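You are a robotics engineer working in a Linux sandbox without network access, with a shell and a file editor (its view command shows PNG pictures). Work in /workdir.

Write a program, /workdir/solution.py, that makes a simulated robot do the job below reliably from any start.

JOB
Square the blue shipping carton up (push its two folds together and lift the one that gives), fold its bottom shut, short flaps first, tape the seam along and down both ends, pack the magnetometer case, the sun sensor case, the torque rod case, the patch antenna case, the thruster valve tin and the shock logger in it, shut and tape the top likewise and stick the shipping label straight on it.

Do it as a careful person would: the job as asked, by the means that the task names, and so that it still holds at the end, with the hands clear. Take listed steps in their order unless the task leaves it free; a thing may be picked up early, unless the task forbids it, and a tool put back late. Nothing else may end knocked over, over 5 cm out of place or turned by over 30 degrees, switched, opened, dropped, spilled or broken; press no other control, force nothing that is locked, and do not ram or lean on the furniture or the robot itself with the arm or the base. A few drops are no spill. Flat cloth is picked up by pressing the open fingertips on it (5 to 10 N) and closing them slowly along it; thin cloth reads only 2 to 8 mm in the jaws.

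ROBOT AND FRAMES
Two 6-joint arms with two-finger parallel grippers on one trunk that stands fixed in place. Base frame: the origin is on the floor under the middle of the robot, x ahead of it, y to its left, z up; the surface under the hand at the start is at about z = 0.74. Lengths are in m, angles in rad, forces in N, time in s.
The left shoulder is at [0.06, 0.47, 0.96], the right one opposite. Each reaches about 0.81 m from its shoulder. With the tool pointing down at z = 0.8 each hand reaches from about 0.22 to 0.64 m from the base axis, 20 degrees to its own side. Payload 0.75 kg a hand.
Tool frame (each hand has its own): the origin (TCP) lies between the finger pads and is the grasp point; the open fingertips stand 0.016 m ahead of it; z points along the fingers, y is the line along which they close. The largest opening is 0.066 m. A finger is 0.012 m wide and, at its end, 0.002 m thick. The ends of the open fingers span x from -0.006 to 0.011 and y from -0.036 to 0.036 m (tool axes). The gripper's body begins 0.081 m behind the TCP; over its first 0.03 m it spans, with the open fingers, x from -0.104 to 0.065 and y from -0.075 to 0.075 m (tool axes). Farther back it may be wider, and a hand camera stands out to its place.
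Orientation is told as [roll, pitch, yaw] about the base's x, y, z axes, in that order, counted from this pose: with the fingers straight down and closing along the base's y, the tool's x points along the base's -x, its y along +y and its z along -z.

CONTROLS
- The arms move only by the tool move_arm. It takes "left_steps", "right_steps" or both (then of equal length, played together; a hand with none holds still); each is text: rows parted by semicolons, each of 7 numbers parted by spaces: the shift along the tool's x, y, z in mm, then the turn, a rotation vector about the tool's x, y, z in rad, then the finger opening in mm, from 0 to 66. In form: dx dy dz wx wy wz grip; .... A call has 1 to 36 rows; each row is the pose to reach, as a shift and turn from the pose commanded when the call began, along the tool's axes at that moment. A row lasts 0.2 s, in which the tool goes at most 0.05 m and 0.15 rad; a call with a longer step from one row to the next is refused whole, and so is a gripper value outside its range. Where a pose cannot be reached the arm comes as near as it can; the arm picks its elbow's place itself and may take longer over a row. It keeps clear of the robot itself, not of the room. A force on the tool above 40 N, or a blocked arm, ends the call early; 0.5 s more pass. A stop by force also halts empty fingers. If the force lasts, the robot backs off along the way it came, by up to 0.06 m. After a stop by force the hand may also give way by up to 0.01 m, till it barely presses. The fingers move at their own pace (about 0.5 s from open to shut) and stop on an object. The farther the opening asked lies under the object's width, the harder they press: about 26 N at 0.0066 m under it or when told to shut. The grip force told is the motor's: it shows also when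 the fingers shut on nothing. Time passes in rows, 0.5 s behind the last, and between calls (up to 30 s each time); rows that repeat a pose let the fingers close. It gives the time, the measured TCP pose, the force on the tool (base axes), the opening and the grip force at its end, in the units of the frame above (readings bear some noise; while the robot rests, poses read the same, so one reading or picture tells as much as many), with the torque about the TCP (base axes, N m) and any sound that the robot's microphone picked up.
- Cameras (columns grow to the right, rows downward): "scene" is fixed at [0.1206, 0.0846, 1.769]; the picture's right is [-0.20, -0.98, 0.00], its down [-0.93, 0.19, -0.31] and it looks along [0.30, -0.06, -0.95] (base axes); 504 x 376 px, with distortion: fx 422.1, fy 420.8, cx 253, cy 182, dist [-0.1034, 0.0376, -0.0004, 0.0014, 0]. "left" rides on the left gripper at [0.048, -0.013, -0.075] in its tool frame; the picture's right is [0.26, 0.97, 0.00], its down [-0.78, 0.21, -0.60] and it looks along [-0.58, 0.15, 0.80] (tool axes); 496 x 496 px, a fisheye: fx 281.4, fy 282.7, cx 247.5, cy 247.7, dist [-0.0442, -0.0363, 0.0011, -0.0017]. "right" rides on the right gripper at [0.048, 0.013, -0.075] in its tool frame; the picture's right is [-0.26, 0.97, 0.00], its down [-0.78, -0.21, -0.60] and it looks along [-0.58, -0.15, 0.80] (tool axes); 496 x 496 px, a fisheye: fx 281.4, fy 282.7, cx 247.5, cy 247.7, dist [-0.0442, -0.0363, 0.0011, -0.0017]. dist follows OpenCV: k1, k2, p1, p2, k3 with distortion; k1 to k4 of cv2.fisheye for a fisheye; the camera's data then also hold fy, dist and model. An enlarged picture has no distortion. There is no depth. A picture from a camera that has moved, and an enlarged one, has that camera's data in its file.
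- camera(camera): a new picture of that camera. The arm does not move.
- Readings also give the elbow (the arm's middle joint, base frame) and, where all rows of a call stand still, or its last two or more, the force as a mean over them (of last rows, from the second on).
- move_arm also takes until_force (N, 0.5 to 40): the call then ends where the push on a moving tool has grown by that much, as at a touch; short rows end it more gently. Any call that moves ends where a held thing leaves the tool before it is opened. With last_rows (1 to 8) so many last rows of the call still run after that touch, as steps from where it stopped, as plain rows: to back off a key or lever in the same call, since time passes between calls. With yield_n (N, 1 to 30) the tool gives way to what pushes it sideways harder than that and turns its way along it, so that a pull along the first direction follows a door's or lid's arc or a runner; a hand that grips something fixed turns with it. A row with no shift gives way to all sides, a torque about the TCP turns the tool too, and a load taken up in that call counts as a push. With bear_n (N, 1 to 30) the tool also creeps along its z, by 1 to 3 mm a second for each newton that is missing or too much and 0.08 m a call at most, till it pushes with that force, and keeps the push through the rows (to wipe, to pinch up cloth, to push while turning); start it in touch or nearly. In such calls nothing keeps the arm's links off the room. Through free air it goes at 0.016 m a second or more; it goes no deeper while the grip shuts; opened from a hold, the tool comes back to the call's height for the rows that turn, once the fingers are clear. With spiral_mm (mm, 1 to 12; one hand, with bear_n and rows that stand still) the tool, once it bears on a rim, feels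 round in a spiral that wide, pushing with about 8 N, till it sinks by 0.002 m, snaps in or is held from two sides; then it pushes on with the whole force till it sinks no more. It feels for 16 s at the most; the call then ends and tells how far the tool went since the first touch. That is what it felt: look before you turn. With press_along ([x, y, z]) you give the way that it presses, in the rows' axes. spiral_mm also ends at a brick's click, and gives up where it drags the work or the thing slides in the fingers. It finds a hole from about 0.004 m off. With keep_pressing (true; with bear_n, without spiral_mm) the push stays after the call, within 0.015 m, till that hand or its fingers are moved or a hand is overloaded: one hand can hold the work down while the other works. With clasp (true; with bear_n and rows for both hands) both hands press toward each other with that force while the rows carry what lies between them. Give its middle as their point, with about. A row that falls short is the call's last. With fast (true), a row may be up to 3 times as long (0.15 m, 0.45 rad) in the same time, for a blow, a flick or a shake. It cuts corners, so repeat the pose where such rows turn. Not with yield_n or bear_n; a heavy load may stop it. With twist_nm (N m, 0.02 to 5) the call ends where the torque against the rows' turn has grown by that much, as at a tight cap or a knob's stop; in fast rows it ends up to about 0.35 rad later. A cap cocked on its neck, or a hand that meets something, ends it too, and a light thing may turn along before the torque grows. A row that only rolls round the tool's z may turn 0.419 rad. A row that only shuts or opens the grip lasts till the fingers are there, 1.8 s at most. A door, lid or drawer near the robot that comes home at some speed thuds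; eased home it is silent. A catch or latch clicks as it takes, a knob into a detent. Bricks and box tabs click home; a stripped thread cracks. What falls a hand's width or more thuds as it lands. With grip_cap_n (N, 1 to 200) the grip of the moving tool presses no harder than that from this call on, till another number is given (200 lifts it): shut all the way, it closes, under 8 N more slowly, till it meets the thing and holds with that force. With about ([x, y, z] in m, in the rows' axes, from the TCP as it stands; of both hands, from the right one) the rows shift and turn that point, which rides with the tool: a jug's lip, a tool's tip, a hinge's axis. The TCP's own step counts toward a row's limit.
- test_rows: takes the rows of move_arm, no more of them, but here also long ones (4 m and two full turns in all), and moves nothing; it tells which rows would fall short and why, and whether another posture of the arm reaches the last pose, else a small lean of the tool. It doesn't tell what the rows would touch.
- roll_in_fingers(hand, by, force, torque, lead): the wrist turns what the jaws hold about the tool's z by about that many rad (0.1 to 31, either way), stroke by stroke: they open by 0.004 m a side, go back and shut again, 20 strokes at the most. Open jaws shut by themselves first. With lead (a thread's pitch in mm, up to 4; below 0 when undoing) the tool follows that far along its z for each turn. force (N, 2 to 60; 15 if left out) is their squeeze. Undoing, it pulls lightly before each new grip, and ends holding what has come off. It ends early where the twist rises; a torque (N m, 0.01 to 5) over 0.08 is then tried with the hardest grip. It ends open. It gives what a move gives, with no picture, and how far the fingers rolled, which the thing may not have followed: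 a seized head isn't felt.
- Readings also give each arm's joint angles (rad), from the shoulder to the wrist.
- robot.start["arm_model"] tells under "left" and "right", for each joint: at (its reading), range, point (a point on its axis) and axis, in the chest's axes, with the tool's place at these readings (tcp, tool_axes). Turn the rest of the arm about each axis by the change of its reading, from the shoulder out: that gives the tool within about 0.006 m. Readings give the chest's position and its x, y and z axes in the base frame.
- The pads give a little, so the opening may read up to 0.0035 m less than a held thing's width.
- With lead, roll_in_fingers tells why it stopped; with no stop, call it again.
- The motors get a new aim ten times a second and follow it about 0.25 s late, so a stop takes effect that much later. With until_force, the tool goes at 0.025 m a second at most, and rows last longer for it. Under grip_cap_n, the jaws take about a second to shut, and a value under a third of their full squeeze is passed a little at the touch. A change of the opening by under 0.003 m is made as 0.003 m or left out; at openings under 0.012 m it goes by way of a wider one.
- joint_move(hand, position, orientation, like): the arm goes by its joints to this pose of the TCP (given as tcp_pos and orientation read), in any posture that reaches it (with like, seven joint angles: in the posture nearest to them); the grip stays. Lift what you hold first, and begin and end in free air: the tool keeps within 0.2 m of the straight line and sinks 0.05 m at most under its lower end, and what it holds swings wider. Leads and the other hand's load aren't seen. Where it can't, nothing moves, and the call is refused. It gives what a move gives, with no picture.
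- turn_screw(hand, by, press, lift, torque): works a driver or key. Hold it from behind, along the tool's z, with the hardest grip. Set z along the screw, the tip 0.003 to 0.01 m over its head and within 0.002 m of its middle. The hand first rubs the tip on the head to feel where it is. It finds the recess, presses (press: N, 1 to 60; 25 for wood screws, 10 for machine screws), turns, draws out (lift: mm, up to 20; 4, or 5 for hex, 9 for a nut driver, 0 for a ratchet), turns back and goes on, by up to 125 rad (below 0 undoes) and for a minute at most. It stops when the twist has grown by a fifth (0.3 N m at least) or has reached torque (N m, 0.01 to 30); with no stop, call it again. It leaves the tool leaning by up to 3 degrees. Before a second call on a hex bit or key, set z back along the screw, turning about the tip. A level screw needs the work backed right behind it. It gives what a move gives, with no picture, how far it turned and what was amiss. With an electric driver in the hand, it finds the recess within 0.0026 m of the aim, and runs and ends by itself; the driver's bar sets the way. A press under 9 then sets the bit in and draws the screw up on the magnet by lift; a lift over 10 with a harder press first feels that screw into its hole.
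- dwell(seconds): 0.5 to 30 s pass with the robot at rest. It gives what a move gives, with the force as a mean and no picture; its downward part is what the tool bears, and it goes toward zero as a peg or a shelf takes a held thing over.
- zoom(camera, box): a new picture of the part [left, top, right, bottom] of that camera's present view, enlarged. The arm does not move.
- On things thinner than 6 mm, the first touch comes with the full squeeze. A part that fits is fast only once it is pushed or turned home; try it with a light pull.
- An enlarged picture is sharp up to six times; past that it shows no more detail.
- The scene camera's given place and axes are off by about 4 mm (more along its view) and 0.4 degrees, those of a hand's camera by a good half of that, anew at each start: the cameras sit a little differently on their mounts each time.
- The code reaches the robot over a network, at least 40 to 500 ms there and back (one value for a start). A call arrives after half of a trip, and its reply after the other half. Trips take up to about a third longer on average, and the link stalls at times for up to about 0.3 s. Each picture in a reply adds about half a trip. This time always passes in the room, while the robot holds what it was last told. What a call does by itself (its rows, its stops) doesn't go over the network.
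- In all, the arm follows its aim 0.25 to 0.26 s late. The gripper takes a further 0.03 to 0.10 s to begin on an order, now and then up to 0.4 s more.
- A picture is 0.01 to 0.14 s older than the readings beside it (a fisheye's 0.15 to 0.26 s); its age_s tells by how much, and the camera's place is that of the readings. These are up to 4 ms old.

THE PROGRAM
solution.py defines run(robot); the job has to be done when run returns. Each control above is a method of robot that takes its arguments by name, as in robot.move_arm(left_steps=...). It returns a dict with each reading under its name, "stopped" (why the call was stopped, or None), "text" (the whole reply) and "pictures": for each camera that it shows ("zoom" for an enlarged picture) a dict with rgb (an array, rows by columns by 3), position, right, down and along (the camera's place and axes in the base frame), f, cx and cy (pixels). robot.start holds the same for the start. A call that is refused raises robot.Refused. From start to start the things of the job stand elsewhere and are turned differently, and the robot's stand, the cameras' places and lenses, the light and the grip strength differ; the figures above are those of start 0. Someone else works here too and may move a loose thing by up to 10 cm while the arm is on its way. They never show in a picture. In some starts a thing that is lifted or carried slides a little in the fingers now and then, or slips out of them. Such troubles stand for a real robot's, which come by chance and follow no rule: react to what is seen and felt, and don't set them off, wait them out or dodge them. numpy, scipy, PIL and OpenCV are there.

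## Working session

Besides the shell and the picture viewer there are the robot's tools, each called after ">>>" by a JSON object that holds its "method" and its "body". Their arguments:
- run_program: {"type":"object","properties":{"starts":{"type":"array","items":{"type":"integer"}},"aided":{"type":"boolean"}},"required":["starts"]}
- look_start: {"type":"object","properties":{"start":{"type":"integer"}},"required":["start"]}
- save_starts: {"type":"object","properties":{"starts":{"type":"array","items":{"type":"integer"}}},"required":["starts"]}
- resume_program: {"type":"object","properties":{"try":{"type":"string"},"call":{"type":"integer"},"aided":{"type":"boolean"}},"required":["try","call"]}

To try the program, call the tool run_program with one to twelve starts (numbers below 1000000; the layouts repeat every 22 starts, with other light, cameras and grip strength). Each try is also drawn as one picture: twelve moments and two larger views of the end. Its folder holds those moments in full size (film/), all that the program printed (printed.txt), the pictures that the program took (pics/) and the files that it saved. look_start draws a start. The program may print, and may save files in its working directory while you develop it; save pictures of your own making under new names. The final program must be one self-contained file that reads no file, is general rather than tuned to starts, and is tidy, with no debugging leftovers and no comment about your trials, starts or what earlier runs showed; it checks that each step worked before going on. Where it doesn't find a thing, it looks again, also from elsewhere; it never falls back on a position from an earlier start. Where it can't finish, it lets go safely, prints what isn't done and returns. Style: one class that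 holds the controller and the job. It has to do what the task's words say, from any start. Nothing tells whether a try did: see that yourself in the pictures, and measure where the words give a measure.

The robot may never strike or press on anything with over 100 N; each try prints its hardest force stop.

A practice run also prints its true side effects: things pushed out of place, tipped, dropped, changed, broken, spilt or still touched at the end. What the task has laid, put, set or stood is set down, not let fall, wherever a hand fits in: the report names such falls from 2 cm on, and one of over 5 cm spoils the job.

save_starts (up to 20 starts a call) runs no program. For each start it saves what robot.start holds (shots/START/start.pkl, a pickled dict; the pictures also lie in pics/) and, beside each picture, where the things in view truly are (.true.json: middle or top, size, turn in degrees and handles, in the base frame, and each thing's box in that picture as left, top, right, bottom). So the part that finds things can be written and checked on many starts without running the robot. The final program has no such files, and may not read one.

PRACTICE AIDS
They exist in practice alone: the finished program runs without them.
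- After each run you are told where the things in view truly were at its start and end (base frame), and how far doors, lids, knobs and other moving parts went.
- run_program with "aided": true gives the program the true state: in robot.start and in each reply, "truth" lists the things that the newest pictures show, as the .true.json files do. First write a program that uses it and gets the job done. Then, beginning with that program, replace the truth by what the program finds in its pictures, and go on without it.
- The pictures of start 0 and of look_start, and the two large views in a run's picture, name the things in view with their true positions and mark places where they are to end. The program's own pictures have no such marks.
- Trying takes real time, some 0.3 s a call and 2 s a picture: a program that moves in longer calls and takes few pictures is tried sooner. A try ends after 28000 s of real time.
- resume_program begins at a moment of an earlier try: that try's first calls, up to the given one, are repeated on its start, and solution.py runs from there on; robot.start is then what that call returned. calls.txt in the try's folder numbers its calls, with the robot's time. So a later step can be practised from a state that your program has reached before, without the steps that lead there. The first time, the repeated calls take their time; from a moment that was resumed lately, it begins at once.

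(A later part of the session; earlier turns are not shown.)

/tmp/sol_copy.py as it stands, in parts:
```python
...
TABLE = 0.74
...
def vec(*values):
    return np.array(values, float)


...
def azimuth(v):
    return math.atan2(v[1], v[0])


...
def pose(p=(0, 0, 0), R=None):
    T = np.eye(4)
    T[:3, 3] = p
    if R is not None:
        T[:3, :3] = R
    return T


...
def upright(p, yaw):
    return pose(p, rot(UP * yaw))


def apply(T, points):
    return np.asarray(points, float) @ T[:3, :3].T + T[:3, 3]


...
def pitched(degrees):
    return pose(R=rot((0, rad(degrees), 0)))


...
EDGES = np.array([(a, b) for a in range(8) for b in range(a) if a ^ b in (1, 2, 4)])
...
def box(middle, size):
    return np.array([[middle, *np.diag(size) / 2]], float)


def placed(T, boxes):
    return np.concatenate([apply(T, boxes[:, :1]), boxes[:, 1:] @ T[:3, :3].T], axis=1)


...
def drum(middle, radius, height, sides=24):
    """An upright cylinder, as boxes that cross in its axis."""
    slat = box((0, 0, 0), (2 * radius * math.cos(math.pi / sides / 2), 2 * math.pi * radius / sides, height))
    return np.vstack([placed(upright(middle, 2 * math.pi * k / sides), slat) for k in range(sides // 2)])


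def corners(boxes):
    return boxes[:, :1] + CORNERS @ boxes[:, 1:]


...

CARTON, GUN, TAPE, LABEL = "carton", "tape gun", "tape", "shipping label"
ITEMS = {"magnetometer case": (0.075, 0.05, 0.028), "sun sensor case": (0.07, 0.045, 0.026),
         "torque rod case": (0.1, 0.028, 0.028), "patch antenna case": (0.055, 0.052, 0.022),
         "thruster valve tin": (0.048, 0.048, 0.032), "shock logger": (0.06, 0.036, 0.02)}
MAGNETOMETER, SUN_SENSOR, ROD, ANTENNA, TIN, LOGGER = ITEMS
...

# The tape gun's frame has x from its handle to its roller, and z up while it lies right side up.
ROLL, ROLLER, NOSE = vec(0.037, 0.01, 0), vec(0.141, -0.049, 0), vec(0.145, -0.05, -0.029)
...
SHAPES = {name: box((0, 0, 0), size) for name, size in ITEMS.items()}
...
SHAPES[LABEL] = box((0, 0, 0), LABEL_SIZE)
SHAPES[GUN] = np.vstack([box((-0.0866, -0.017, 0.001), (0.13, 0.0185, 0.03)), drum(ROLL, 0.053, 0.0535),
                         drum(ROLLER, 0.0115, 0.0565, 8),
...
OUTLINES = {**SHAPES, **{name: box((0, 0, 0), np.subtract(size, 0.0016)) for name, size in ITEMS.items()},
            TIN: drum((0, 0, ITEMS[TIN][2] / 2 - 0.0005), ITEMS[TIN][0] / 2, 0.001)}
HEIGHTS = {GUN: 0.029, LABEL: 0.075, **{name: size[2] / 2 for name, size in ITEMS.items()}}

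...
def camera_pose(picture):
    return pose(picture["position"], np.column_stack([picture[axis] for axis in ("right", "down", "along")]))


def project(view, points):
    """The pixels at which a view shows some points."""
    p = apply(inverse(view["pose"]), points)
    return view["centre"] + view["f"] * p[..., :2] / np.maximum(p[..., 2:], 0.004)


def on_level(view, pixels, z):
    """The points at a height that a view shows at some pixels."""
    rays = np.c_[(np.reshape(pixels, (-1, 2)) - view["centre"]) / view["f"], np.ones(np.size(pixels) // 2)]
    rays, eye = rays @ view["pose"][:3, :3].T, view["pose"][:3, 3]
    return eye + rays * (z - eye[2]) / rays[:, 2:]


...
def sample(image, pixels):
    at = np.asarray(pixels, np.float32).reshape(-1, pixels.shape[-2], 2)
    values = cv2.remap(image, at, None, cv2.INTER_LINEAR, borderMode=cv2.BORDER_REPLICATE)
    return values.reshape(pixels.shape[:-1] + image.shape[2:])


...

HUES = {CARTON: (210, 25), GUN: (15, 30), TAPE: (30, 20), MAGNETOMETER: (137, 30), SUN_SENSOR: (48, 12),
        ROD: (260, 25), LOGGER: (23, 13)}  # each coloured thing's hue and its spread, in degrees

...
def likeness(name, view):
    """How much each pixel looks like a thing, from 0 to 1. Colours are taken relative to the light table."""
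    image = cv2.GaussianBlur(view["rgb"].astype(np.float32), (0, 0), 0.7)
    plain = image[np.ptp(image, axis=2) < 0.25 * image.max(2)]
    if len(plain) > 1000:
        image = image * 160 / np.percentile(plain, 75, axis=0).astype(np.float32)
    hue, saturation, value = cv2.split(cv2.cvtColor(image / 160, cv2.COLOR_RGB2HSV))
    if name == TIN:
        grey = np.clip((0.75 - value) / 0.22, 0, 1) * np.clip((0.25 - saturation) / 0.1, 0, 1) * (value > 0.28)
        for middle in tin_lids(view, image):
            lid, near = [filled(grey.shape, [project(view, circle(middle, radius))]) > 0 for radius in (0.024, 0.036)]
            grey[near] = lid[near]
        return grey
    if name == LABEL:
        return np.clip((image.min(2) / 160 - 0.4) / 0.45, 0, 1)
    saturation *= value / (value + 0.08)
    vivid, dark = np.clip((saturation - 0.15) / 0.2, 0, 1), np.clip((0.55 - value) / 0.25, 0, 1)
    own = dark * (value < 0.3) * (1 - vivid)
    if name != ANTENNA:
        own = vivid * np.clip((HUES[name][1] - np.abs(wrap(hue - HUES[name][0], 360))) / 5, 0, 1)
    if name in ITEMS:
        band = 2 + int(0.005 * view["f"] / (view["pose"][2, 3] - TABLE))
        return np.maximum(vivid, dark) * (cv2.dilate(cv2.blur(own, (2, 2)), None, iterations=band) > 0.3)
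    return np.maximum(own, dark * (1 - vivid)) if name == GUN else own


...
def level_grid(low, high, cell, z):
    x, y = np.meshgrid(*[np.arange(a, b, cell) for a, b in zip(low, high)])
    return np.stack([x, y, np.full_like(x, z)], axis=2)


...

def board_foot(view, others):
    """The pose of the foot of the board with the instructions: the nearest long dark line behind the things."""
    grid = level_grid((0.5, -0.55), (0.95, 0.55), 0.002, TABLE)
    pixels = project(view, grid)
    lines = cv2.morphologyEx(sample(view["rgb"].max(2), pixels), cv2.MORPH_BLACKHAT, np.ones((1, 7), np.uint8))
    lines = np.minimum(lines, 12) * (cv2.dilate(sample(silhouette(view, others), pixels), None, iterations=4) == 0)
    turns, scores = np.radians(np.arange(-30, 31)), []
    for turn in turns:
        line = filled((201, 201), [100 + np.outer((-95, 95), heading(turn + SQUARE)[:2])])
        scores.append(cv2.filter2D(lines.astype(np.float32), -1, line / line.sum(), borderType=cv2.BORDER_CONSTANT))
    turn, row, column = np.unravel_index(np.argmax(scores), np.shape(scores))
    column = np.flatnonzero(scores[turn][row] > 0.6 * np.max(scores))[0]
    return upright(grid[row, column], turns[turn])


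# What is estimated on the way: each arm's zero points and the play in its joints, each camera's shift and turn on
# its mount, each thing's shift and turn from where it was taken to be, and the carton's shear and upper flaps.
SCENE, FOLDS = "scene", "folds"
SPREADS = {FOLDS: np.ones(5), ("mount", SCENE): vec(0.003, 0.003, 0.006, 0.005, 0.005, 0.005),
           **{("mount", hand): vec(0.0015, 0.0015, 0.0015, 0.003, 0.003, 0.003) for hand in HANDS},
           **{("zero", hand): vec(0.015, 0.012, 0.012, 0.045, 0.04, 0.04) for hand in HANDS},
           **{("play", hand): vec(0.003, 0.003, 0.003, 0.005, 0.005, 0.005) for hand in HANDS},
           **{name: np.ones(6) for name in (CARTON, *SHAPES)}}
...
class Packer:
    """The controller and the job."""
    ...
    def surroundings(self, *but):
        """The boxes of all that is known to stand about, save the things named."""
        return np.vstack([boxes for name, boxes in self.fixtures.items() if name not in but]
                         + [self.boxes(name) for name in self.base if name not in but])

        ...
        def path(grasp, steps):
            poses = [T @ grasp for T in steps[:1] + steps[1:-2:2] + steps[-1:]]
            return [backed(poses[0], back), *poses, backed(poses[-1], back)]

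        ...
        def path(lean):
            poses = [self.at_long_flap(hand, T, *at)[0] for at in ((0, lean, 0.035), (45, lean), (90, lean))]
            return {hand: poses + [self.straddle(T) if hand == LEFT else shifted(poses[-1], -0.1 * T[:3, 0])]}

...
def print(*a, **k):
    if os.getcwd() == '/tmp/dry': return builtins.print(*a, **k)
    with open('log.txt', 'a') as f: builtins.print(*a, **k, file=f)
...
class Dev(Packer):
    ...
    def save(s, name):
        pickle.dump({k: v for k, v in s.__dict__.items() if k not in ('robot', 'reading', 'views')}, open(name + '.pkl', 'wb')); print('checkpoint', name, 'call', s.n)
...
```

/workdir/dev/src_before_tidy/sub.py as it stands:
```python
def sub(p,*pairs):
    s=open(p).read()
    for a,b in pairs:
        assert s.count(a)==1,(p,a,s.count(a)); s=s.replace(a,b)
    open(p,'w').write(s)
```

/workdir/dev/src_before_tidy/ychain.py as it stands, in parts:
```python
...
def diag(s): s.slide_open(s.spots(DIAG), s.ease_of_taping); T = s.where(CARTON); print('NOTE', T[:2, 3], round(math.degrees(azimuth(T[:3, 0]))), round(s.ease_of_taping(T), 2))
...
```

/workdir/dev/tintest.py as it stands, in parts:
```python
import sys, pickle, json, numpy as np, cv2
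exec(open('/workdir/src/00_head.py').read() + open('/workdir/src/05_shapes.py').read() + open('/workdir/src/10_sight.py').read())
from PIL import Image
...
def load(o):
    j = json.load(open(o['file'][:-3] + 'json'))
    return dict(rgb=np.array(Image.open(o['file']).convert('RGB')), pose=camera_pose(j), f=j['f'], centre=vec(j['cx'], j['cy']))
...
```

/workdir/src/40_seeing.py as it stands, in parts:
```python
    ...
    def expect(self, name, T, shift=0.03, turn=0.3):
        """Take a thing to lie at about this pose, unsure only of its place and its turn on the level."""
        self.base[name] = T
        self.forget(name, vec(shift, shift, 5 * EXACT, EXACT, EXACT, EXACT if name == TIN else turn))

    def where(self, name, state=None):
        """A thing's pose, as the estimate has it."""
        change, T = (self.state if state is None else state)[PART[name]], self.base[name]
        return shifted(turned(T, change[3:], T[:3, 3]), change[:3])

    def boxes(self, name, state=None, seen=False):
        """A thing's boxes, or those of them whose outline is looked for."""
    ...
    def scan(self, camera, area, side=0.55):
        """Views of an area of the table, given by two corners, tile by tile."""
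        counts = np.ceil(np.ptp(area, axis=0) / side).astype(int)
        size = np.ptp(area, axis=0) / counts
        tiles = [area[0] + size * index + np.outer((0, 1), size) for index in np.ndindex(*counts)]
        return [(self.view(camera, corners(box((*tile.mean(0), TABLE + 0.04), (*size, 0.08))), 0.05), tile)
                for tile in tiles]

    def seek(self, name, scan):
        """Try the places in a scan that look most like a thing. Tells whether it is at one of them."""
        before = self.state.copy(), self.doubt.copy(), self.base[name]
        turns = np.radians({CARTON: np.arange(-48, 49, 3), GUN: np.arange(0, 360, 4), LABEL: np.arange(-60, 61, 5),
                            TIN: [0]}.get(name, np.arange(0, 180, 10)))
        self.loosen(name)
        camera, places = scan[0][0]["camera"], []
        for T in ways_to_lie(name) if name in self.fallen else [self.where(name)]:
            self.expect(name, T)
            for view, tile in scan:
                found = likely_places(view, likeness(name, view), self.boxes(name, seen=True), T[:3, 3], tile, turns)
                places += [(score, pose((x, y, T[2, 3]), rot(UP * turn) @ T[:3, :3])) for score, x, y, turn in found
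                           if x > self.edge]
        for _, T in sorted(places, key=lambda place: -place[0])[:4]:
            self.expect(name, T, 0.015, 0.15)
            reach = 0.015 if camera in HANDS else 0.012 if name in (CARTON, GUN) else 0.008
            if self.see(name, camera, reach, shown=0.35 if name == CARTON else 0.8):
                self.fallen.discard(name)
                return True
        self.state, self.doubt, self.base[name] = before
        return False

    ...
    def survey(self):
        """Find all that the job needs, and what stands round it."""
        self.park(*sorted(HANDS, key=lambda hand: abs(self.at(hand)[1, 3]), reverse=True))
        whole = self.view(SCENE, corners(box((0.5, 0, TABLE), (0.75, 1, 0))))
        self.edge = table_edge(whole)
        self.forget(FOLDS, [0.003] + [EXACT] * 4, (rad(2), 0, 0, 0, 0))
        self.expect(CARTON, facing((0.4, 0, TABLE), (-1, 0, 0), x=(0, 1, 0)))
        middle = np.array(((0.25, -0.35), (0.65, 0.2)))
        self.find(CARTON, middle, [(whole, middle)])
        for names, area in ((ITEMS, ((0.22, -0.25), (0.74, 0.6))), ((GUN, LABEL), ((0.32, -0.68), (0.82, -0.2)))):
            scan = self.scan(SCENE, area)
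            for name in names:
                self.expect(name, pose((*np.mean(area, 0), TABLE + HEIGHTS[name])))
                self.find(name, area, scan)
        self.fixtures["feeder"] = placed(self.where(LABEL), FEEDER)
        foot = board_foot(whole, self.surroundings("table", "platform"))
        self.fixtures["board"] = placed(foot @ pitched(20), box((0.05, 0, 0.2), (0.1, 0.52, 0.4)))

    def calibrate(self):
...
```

View /tmp/a.png

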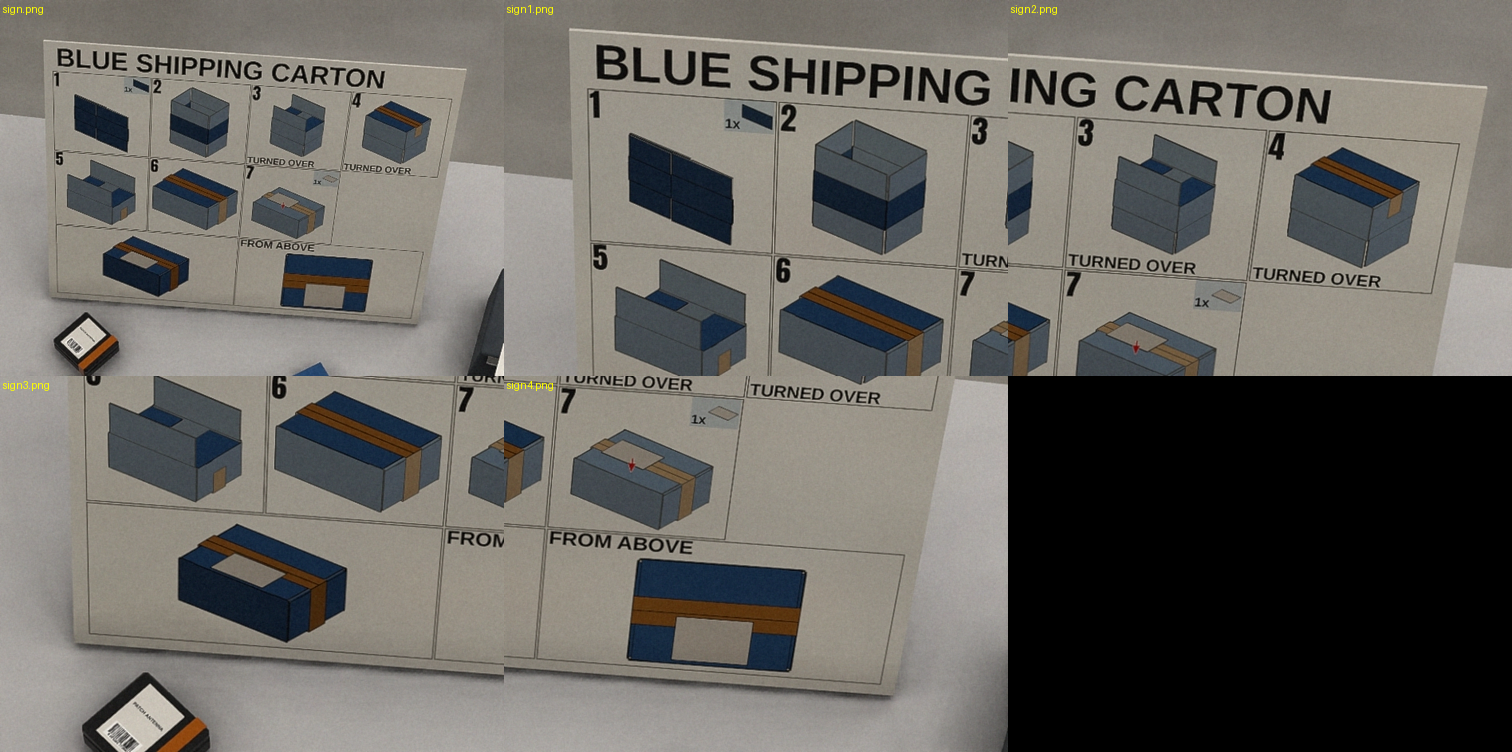

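```bash
cd /workdir/src; cat > /tmp/board2.py <<'E'
import sys,os,pickle,glob,json
os.environ['DRY']='start16'
exec(open('/tmp/sol_copy.py').read())
os.chdir('/tmp/dry')
from scipy.optimize import least_squares
f='/workdir/runs/002_start7/pics/001_zoom.png'; j=json.load(open(f[:-4]+'.json'))
v=dict(rgb=np.array(Image.open(f).convert('RGB')),pose=camera_pose(j),f=j['f'],centre=vec(j['cx'],j['cy']))
px=np.array([(50,297),(417,323),(43,41),(467,70)])
def model(p):
    x,y,yaw,tilt,w,h=p; B=upright((x,y,TABLE+0.002),yaw)@pitched(tilt)
    return B,apply(B,[(0,w/2,0),(0,-w/2,0),(0,w/2,h),(0,-w/2,h)])
r=least_squares(lambda p:(project(v,model(p)[1])-px).ravel(),(0.71,0,0,20,0.42,0.3)); print(r.x,r.fun)
B=model(r.x)[0]
yy,zz=np.meshgrid(np.arange(0.23,-0.23,-0.0005),np.arange(0.36,-0.02,-0.0005))
g=apply(B,np.stack([0*yy,yy,zz],2)); im=sample(v['rgb'],project(v,g)).copy()
for k in range(-22,23,2): cv2.line(im,(int((0.23-k/100)/0.0005),0),(int((0.23-k/100)/0.0005),759),(0,255,0) if k%10==0 else (0,120,0),1)
for k in range(0,36,2): cv2.line(im,(0,int((0.36-k/100)/0.0005)),(919,int((0.36-k/100)/0.0005)),(0,255,0) if k%10==0 else (0,120,0),1)
Image.fromarray(im).resize((1380,1140)).save('/tmp/a.png')
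E
python3 /tmp/board2.py
```

```text
[ 0.705  0.018  0.047 28.873  0.417  0.301] [ 0.055 -0.218  0.018  0.222 -0.046  0.175 -0.017 -0.179]
```

View /tmp/a.png

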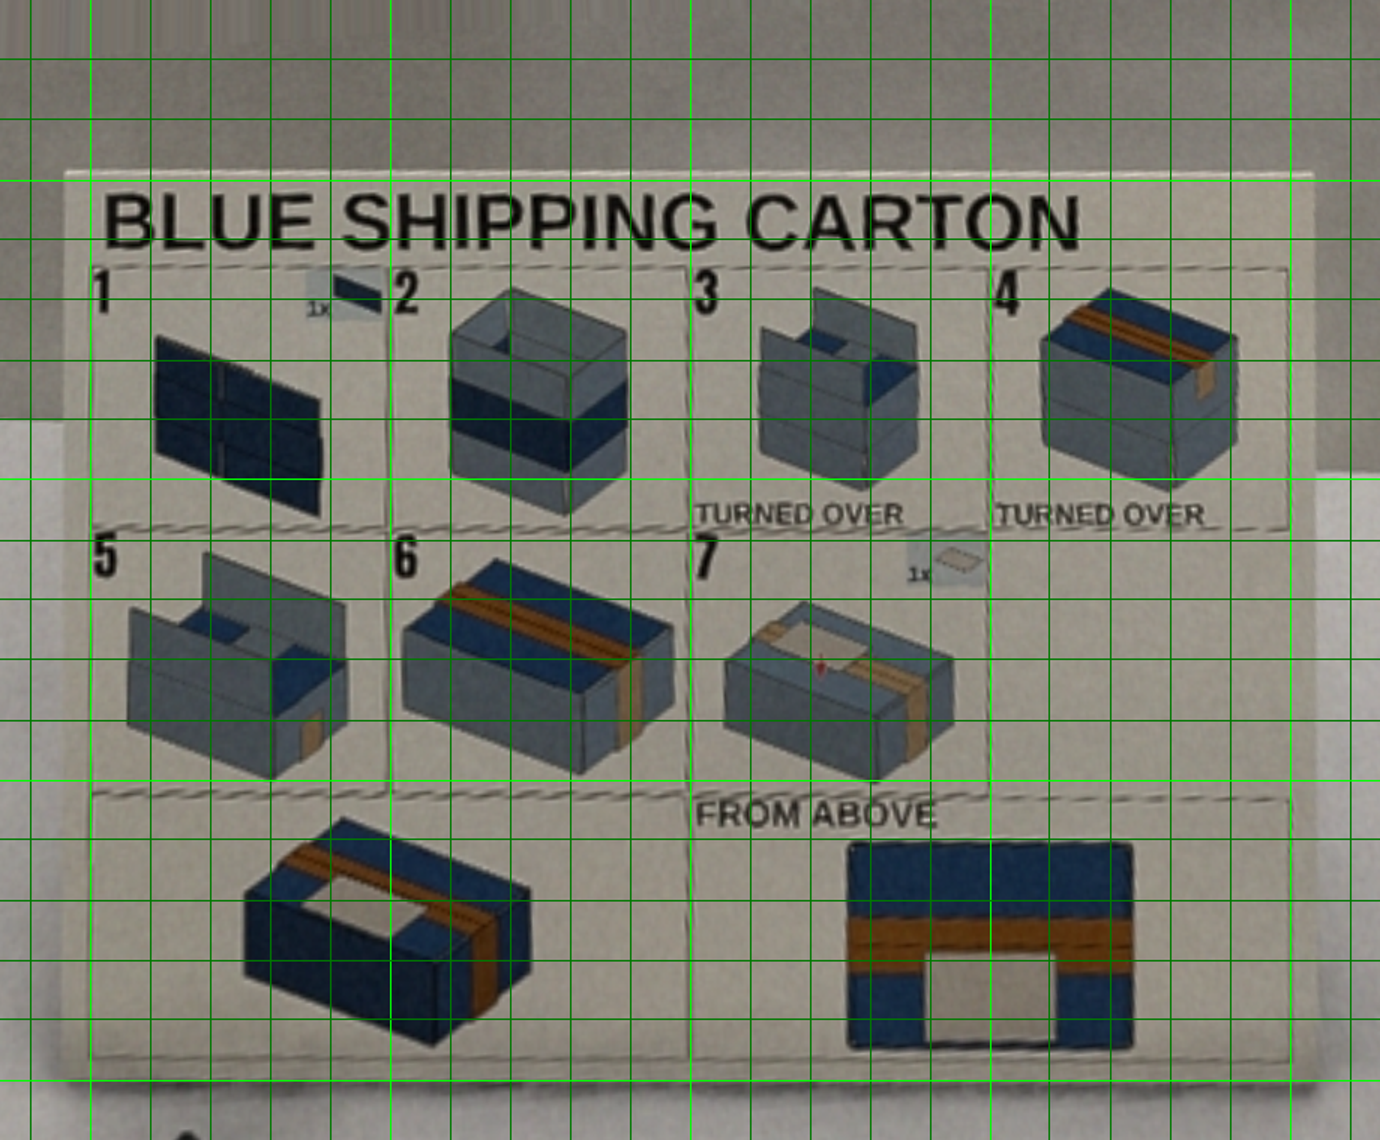

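```bash
cd /workdir/src; python3 - <<'E'
from sub import sub
import re
sub('05_shapes.py',
('CARTON, GUN, TAPE, LABEL = "carton", "tape gun", "tape", "shipping label"','CARTON, GUN, TAPE, LABEL, BOARD = "carton", "tape gun", "tape", "shipping label", "instruction board"'),
('''SHAPES[GUN] = np.vstack(''','''SHAPES[BOARD] = placed(pitched(29), box((0.05, 0, 0.15), (0.1, 0.42, 0.305)))
SHAPES[GUN] = np.vstack('''),
('''            TIN: drum((0, 0, ITEMS[TIN][2] / 2 - 0.0005), ITEMS[TIN][0] / 2, 0.001)}
HEIGHTS = {GUN: 0.029, LABEL: 0.075, ''','''            TIN: drum((0, 0, ITEMS[TIN][2] / 2 - 0.0005), ITEMS[TIN][0] / 2, 0.001),
            BOARD: placed(pitched(29), BOARD_FIGURES)}
HEIGHTS = {GUN: 0.029, LABEL: 0.075, BOARD: 0.002, '''),
('''# The tape gun's frame has''','''# The two drawings of the finished carton at the foot of the instruction board, by which that board is found.
BOARD_FIGURES = np.vstack([box((0, -0.1, 0.045), (0.0004, 0.095, 0.069)),
                           [[(0, 0.101, 0.0495), (0, 0.0313, 0.0117), (0, 0, 0.0145), (0, 0.0163, -0.012)]]])

# The tape gun's frame has'''))
s=open('10_sight.py').read()
i=s.index('def board_foot'); j=s.index('# What is estimated on the way')
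open('10_sight.py','w').write(s[:i]+s[j:])
sub('10_sight.py',('''HUES = {CARTON: (210, 25), GUN: (15, 30), TAPE: (30, 20), MAGNETOMETER: (137, 30), SUN_SENSOR: (48, 12),
        ROD: (260, 25), LOGGER: (23, 13)}  # each coloured thing's hue and its spread, in degrees''','''HUES = {CARTON: (210, 25), BOARD: (210, 25), GUN: (15, 30), TAPE: (30, 20), MAGNETOMETER: (137, 30),
        SUN_SENSOR: (48, 12), ROD: (260, 25), LOGGER: (23, 13)}  # each coloured thing's hue and its spread, in degrees'''),
('''    if name in ITEMS:
        band''','''    if name in (*ITEMS, BOARD):
        band'''))
sub('40_seeing.py',('''                            TIN: [0]}.get(name, np.arange(0, 180, 10)))''','''                            BOARD: np.arange(-30, 31, 2), TIN: [0]}.get(name, np.arange(0, 180, 10)))'''),
('''        foot = board_foot(whole, self.surroundings("table", "platform"))
        self.fixtures["board"] = placed(foot @ pitched(20), box((0.05, 0, 0.2), (0.1, 0.52, 0.4)))
''','''        behind = np.array(((0.55, -0.35), (0.9, 0.35)))
        self.expect(BOARD, pose((*behind.mean(0), TABLE + HEIGHTS[BOARD])))
        if not (self.seek(BOARD, [(whole, behind)]) or self.seek(BOARD, self.scan(SCENE, behind))):
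            del self.base[BOARD]
'''))
E
./mk.sh y.py; cp ../solution.py /tmp/sol_copy.py
cat > /tmp/board3.py <<'E'
import sys,os,pickle,glob,json
os.environ['DRY']='start16'
exec(open('/tmp/sol_copy.py').read())
os.chdir('/tmp/dry')
ims=[]; L=pickle.load(open('/workdir/dev/layouts.pkl','rb')); feet={}
for d in sorted(glob.glob('/workdir/runs/11[12]_start*'))+sorted(glob.glob('/workdir/runs/10[0-9]_start*')):
    if not os.path.exists(d+'/s0.pkl'): continue
    old=pickle.load(open(d+'/s0.pkl','rb'))
    s=Packer.__new__(Packer); s.state=np.zeros(sum(len(x) for x in SPREADS.values())); s.doubt=np.diag(np.concatenate(list(SPREADS.values()))**2); s.base={}; s.fallen=set(); s.edge=old['edge']
    f=sorted(glob.glob(d+'/pics/*_zoom.png'))[0]; j=json.load(open(f[:-4]+'.json')); rgb=np.array(Image.open(f).convert('RGB'))
    v=dict(rgb=rgb,pose=camera_pose(j),told=camera_pose(j),f=j['f'],centre=vec(j['cx'],j['cy']),camera=SCENE,hidden=np.zeros(rgb.shape[:2],np.uint8))
    s.view=lambda *a,**k:v; sh=[]
    def fit(*a): r=Packer.fit(s,*a); sh.append(round(r[0],2)); return r
    s.fit=fit
    behind = np.array(((0.55, -0.35), (0.9, 0.35))); s.expect(BOARD, pose((*behind.mean(0), TABLE + HEIGHTS[BOARD])))
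    ok=s.seek(BOARD,[(v,behind)]); T=s.where(BOARD); st=int(d.split('start')[1])
    print(d[-12:],st%22,ok,sh,T[:2,3],round(math.degrees(azimuth(T[:3,0])),1)); 
    if ok: feet[st%22]=(*T[:2,3],azimuth(T[:3,0]))
    g=level_grid((0.55,-0.5),(1.0,0.45),0.002,TABLE); im=sample(rgb,project(v,g)).copy()
    for a,c in corners(s.boxes(BOARD))[0][EDGES]:
        p=on_level(v,project(v,np.array([a,c])),TABLE)[:,:2]; p=(p-(0.55,-0.5))/0.002
        cv2.line(im,tuple(np.round(p[0]).astype(int).tolist()),tuple(np.round(p[1]).astype(int).tolist()),(0,255,0),1)
    ims.append(np.ascontiguousarray(im.transpose(1,0,2)[::-1,::-1]))
Image.fromarray(np.vstack([np.hstack(ims[i:i+4]) for i in (0,4,8,12,16,20)])).save('/tmp/a.png')
pickle.dump(feet,open('/tmp/feet.pkl','wb')); print(sorted(feet))
E
time python3 /tmp/board3.py | awk '{print}' | cut -c1-100 | tail -70
```

```text
/111_start66 0 True [np.float64(0.91)] [0.656 0.01 ] 5.1
/111_start67 1 True [np.float64(0.9)] [ 0.662 -0.083] -1.4
/111_start68 2 True [np.float64(0.91)] [ 0.668 -0.028] 0.8
/111_start69 3 True [np.float64(0.92)] [ 0.763 -0.051] -0.2
/111_start70 4 True [np.float64(0.91)] [0.711 0.035] 2.5
/111_start71 5 True [np.float64(0.9)] [0.74  0.032] 1.4
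/111_start72 6 True [np.float64(0.92)] [0.696 0.065] 0.3
/111_start73 7 True [np.float64(0.93)] [0.707 0.027] 2.4
/111_start74 8 True [np.float64(0.92)] [ 0.623 -0.007] 0.6
/111_start76 10 True [np.float64(0.91)] [ 0.726 -0.077] -0.6
/111_start77 11 True [np.float64(0.91)] [0.724 0.023] -0.3
/111_start78 12 True [np.float64(0.91)] [0.72  0.007] 0.5
/112_start79 13 True [np.float64(0.91)] [ 0.724 -0.195] -0.2
/112_start80 14 True [np.float64(0.9)] [0.71  0.016] -0.4
/112_start81 15 True [np.float64(0.93)] [0.727 0.019] -2.3
/112_start82 16 True [np.float64(0.89)] [ 0.706 -0.138] 6.7
/112_start83 17 True [np.float64(0.92)] [ 0.686 -0.017] -1.4
/112_start84 18 True [np.float64(0.92)] [ 0.703 -0.083] 5.6
/112_start85 19 True [np.float64(0.92)] [0.715 0.001] 0.3
/112_start88 0 True [np.float64(0.89)] [0.641 0.019] 5.1
/112_start89 1 True [np.float64(0.92)] [ 0.661 -0.081] -2.0
/112_start90 2 True [np.float64(0.93)] [ 0.663 -0.024] 0.6
/112_start92 4 True [np.float64(0.93)] [0.707 0.031] 3.1
/112_start97 9 True [np.float64(0.92)] [ 0.725 -0.101] 0.5
s/100_start0 0 True [np.float64(0.92)] [0.662 0.004] 4.9
/100_start11 11 True [np.float64(0.92)] [0.72  0.022] -0.6
/100_start13 13 True [np.float64(0.91)] [ 0.724 -0.206] 0.2
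/100_start14 14 True [np.float64(0.92)] [0.711 0.017] -0.2
s/100_start3 3 True [np.float64(0.9)] [ 0.771 -0.046] -0.2
s/100_start6 6 True [np.float64(0.94)] [0.69  0.066] 0.6
s/100_start7 7 True [np.float64(0.9)] [0.706 0.02 ] 2.6
s/100_start9 9 True [np.float64(0.92)] [ 0.712 -0.095] -0.3
/102_start23 1 True [np.float64(0.89)] [ 0.66  -0.103] -1.8
/102_start24 2 True [np.float64(0.92)] [ 0.655 -0.019] 0.6
/102_start26 4 True [np.float64(0.89)] [0.703 0.044] 3.6
/102_start27 5 True [np.float64(0.9)] [0.725 0.036] 1.1
/102_start29 7 True [np.float64(0.92)] [0.707 0.017] 2.3
/102_start30 8 True [np.float64(0.92)] [0.626 0.008] 0.5
/102_start32 10 True [np.float64(0.89)] [ 0.73  -0.091] -0.4
/102_start34 12 True [np.float64(0.92)] [0.715 0.001] 0.5
/104_start33 11 True [np.float64(0.89)] [0.715 0.019] -0.3
/104_start35 13 True [np.float64(0.92)] [ 0.707 -0.191] -0.3
/104_start36 14 True [np.float64(0.89)] [ 0.713 -0.004] -0.7
/104_start37 15 True [np.float64(0.93)] [0.713 0.017] -2.8
/104_start38 16 True [np.float64(0.9)] [ 0.704 -0.132] 6.0
/104_start39 17 True [np.float64(0.94)] [ 0.686 -0.005] -1.4
/104_start40 18 True [np.float64(0.9)] [ 0.696 -0.092] 5.6
/104_start41 19 True [np.float64(0.87)] [ 0.711 -0.004] -0.1
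/104_start44 0 True [np.float64(0.92)] [0.658 0.012] 5.3
/104_start47 3 True [np.float64(0.9)] [ 0.756 -0.053] -0.2
/104_start50 6 True [np.float64(0.9)] [0.689 0.083] 0.5
/104_start53 9 True [np.float64(0.91)] [ 0.714 -0.108] -0.5
/107_start45 1 True [np.float64(0.93)] [ 0.664 -0.084] -1.6
/107_start48 4 True [np.float64(0.93)] [0.707 0.05 ] 3.4
/107_start51 7 True [np.float64(0.93)] [0.711 0.016] 2.8
/107_start54 10 True [np.float64(0.91)] [ 0.729 -0.081] 0.1
/107_start57 13 True [np.float64(0.9)] [ 0.72  -0.193] -0.5
/107_start60 16 True [np.float64(0.88)] [ 0.7   -0.147] 6.3
/107_start61 17 True [np.float64(0.91)] [ 0.687 -0.013] -1.2
/107_start75 9 True [np.float64(0.9)] [ 0.72  -0.109] 0.1
[0, 1, 2, 3, 4, 5, 6, 7, 8, 9, 10, 11, 12, 13, 14, 15, 16, 17, 18, 19]
real	0m20.812s
user	0m26.596s
sys	0m0.814s
```

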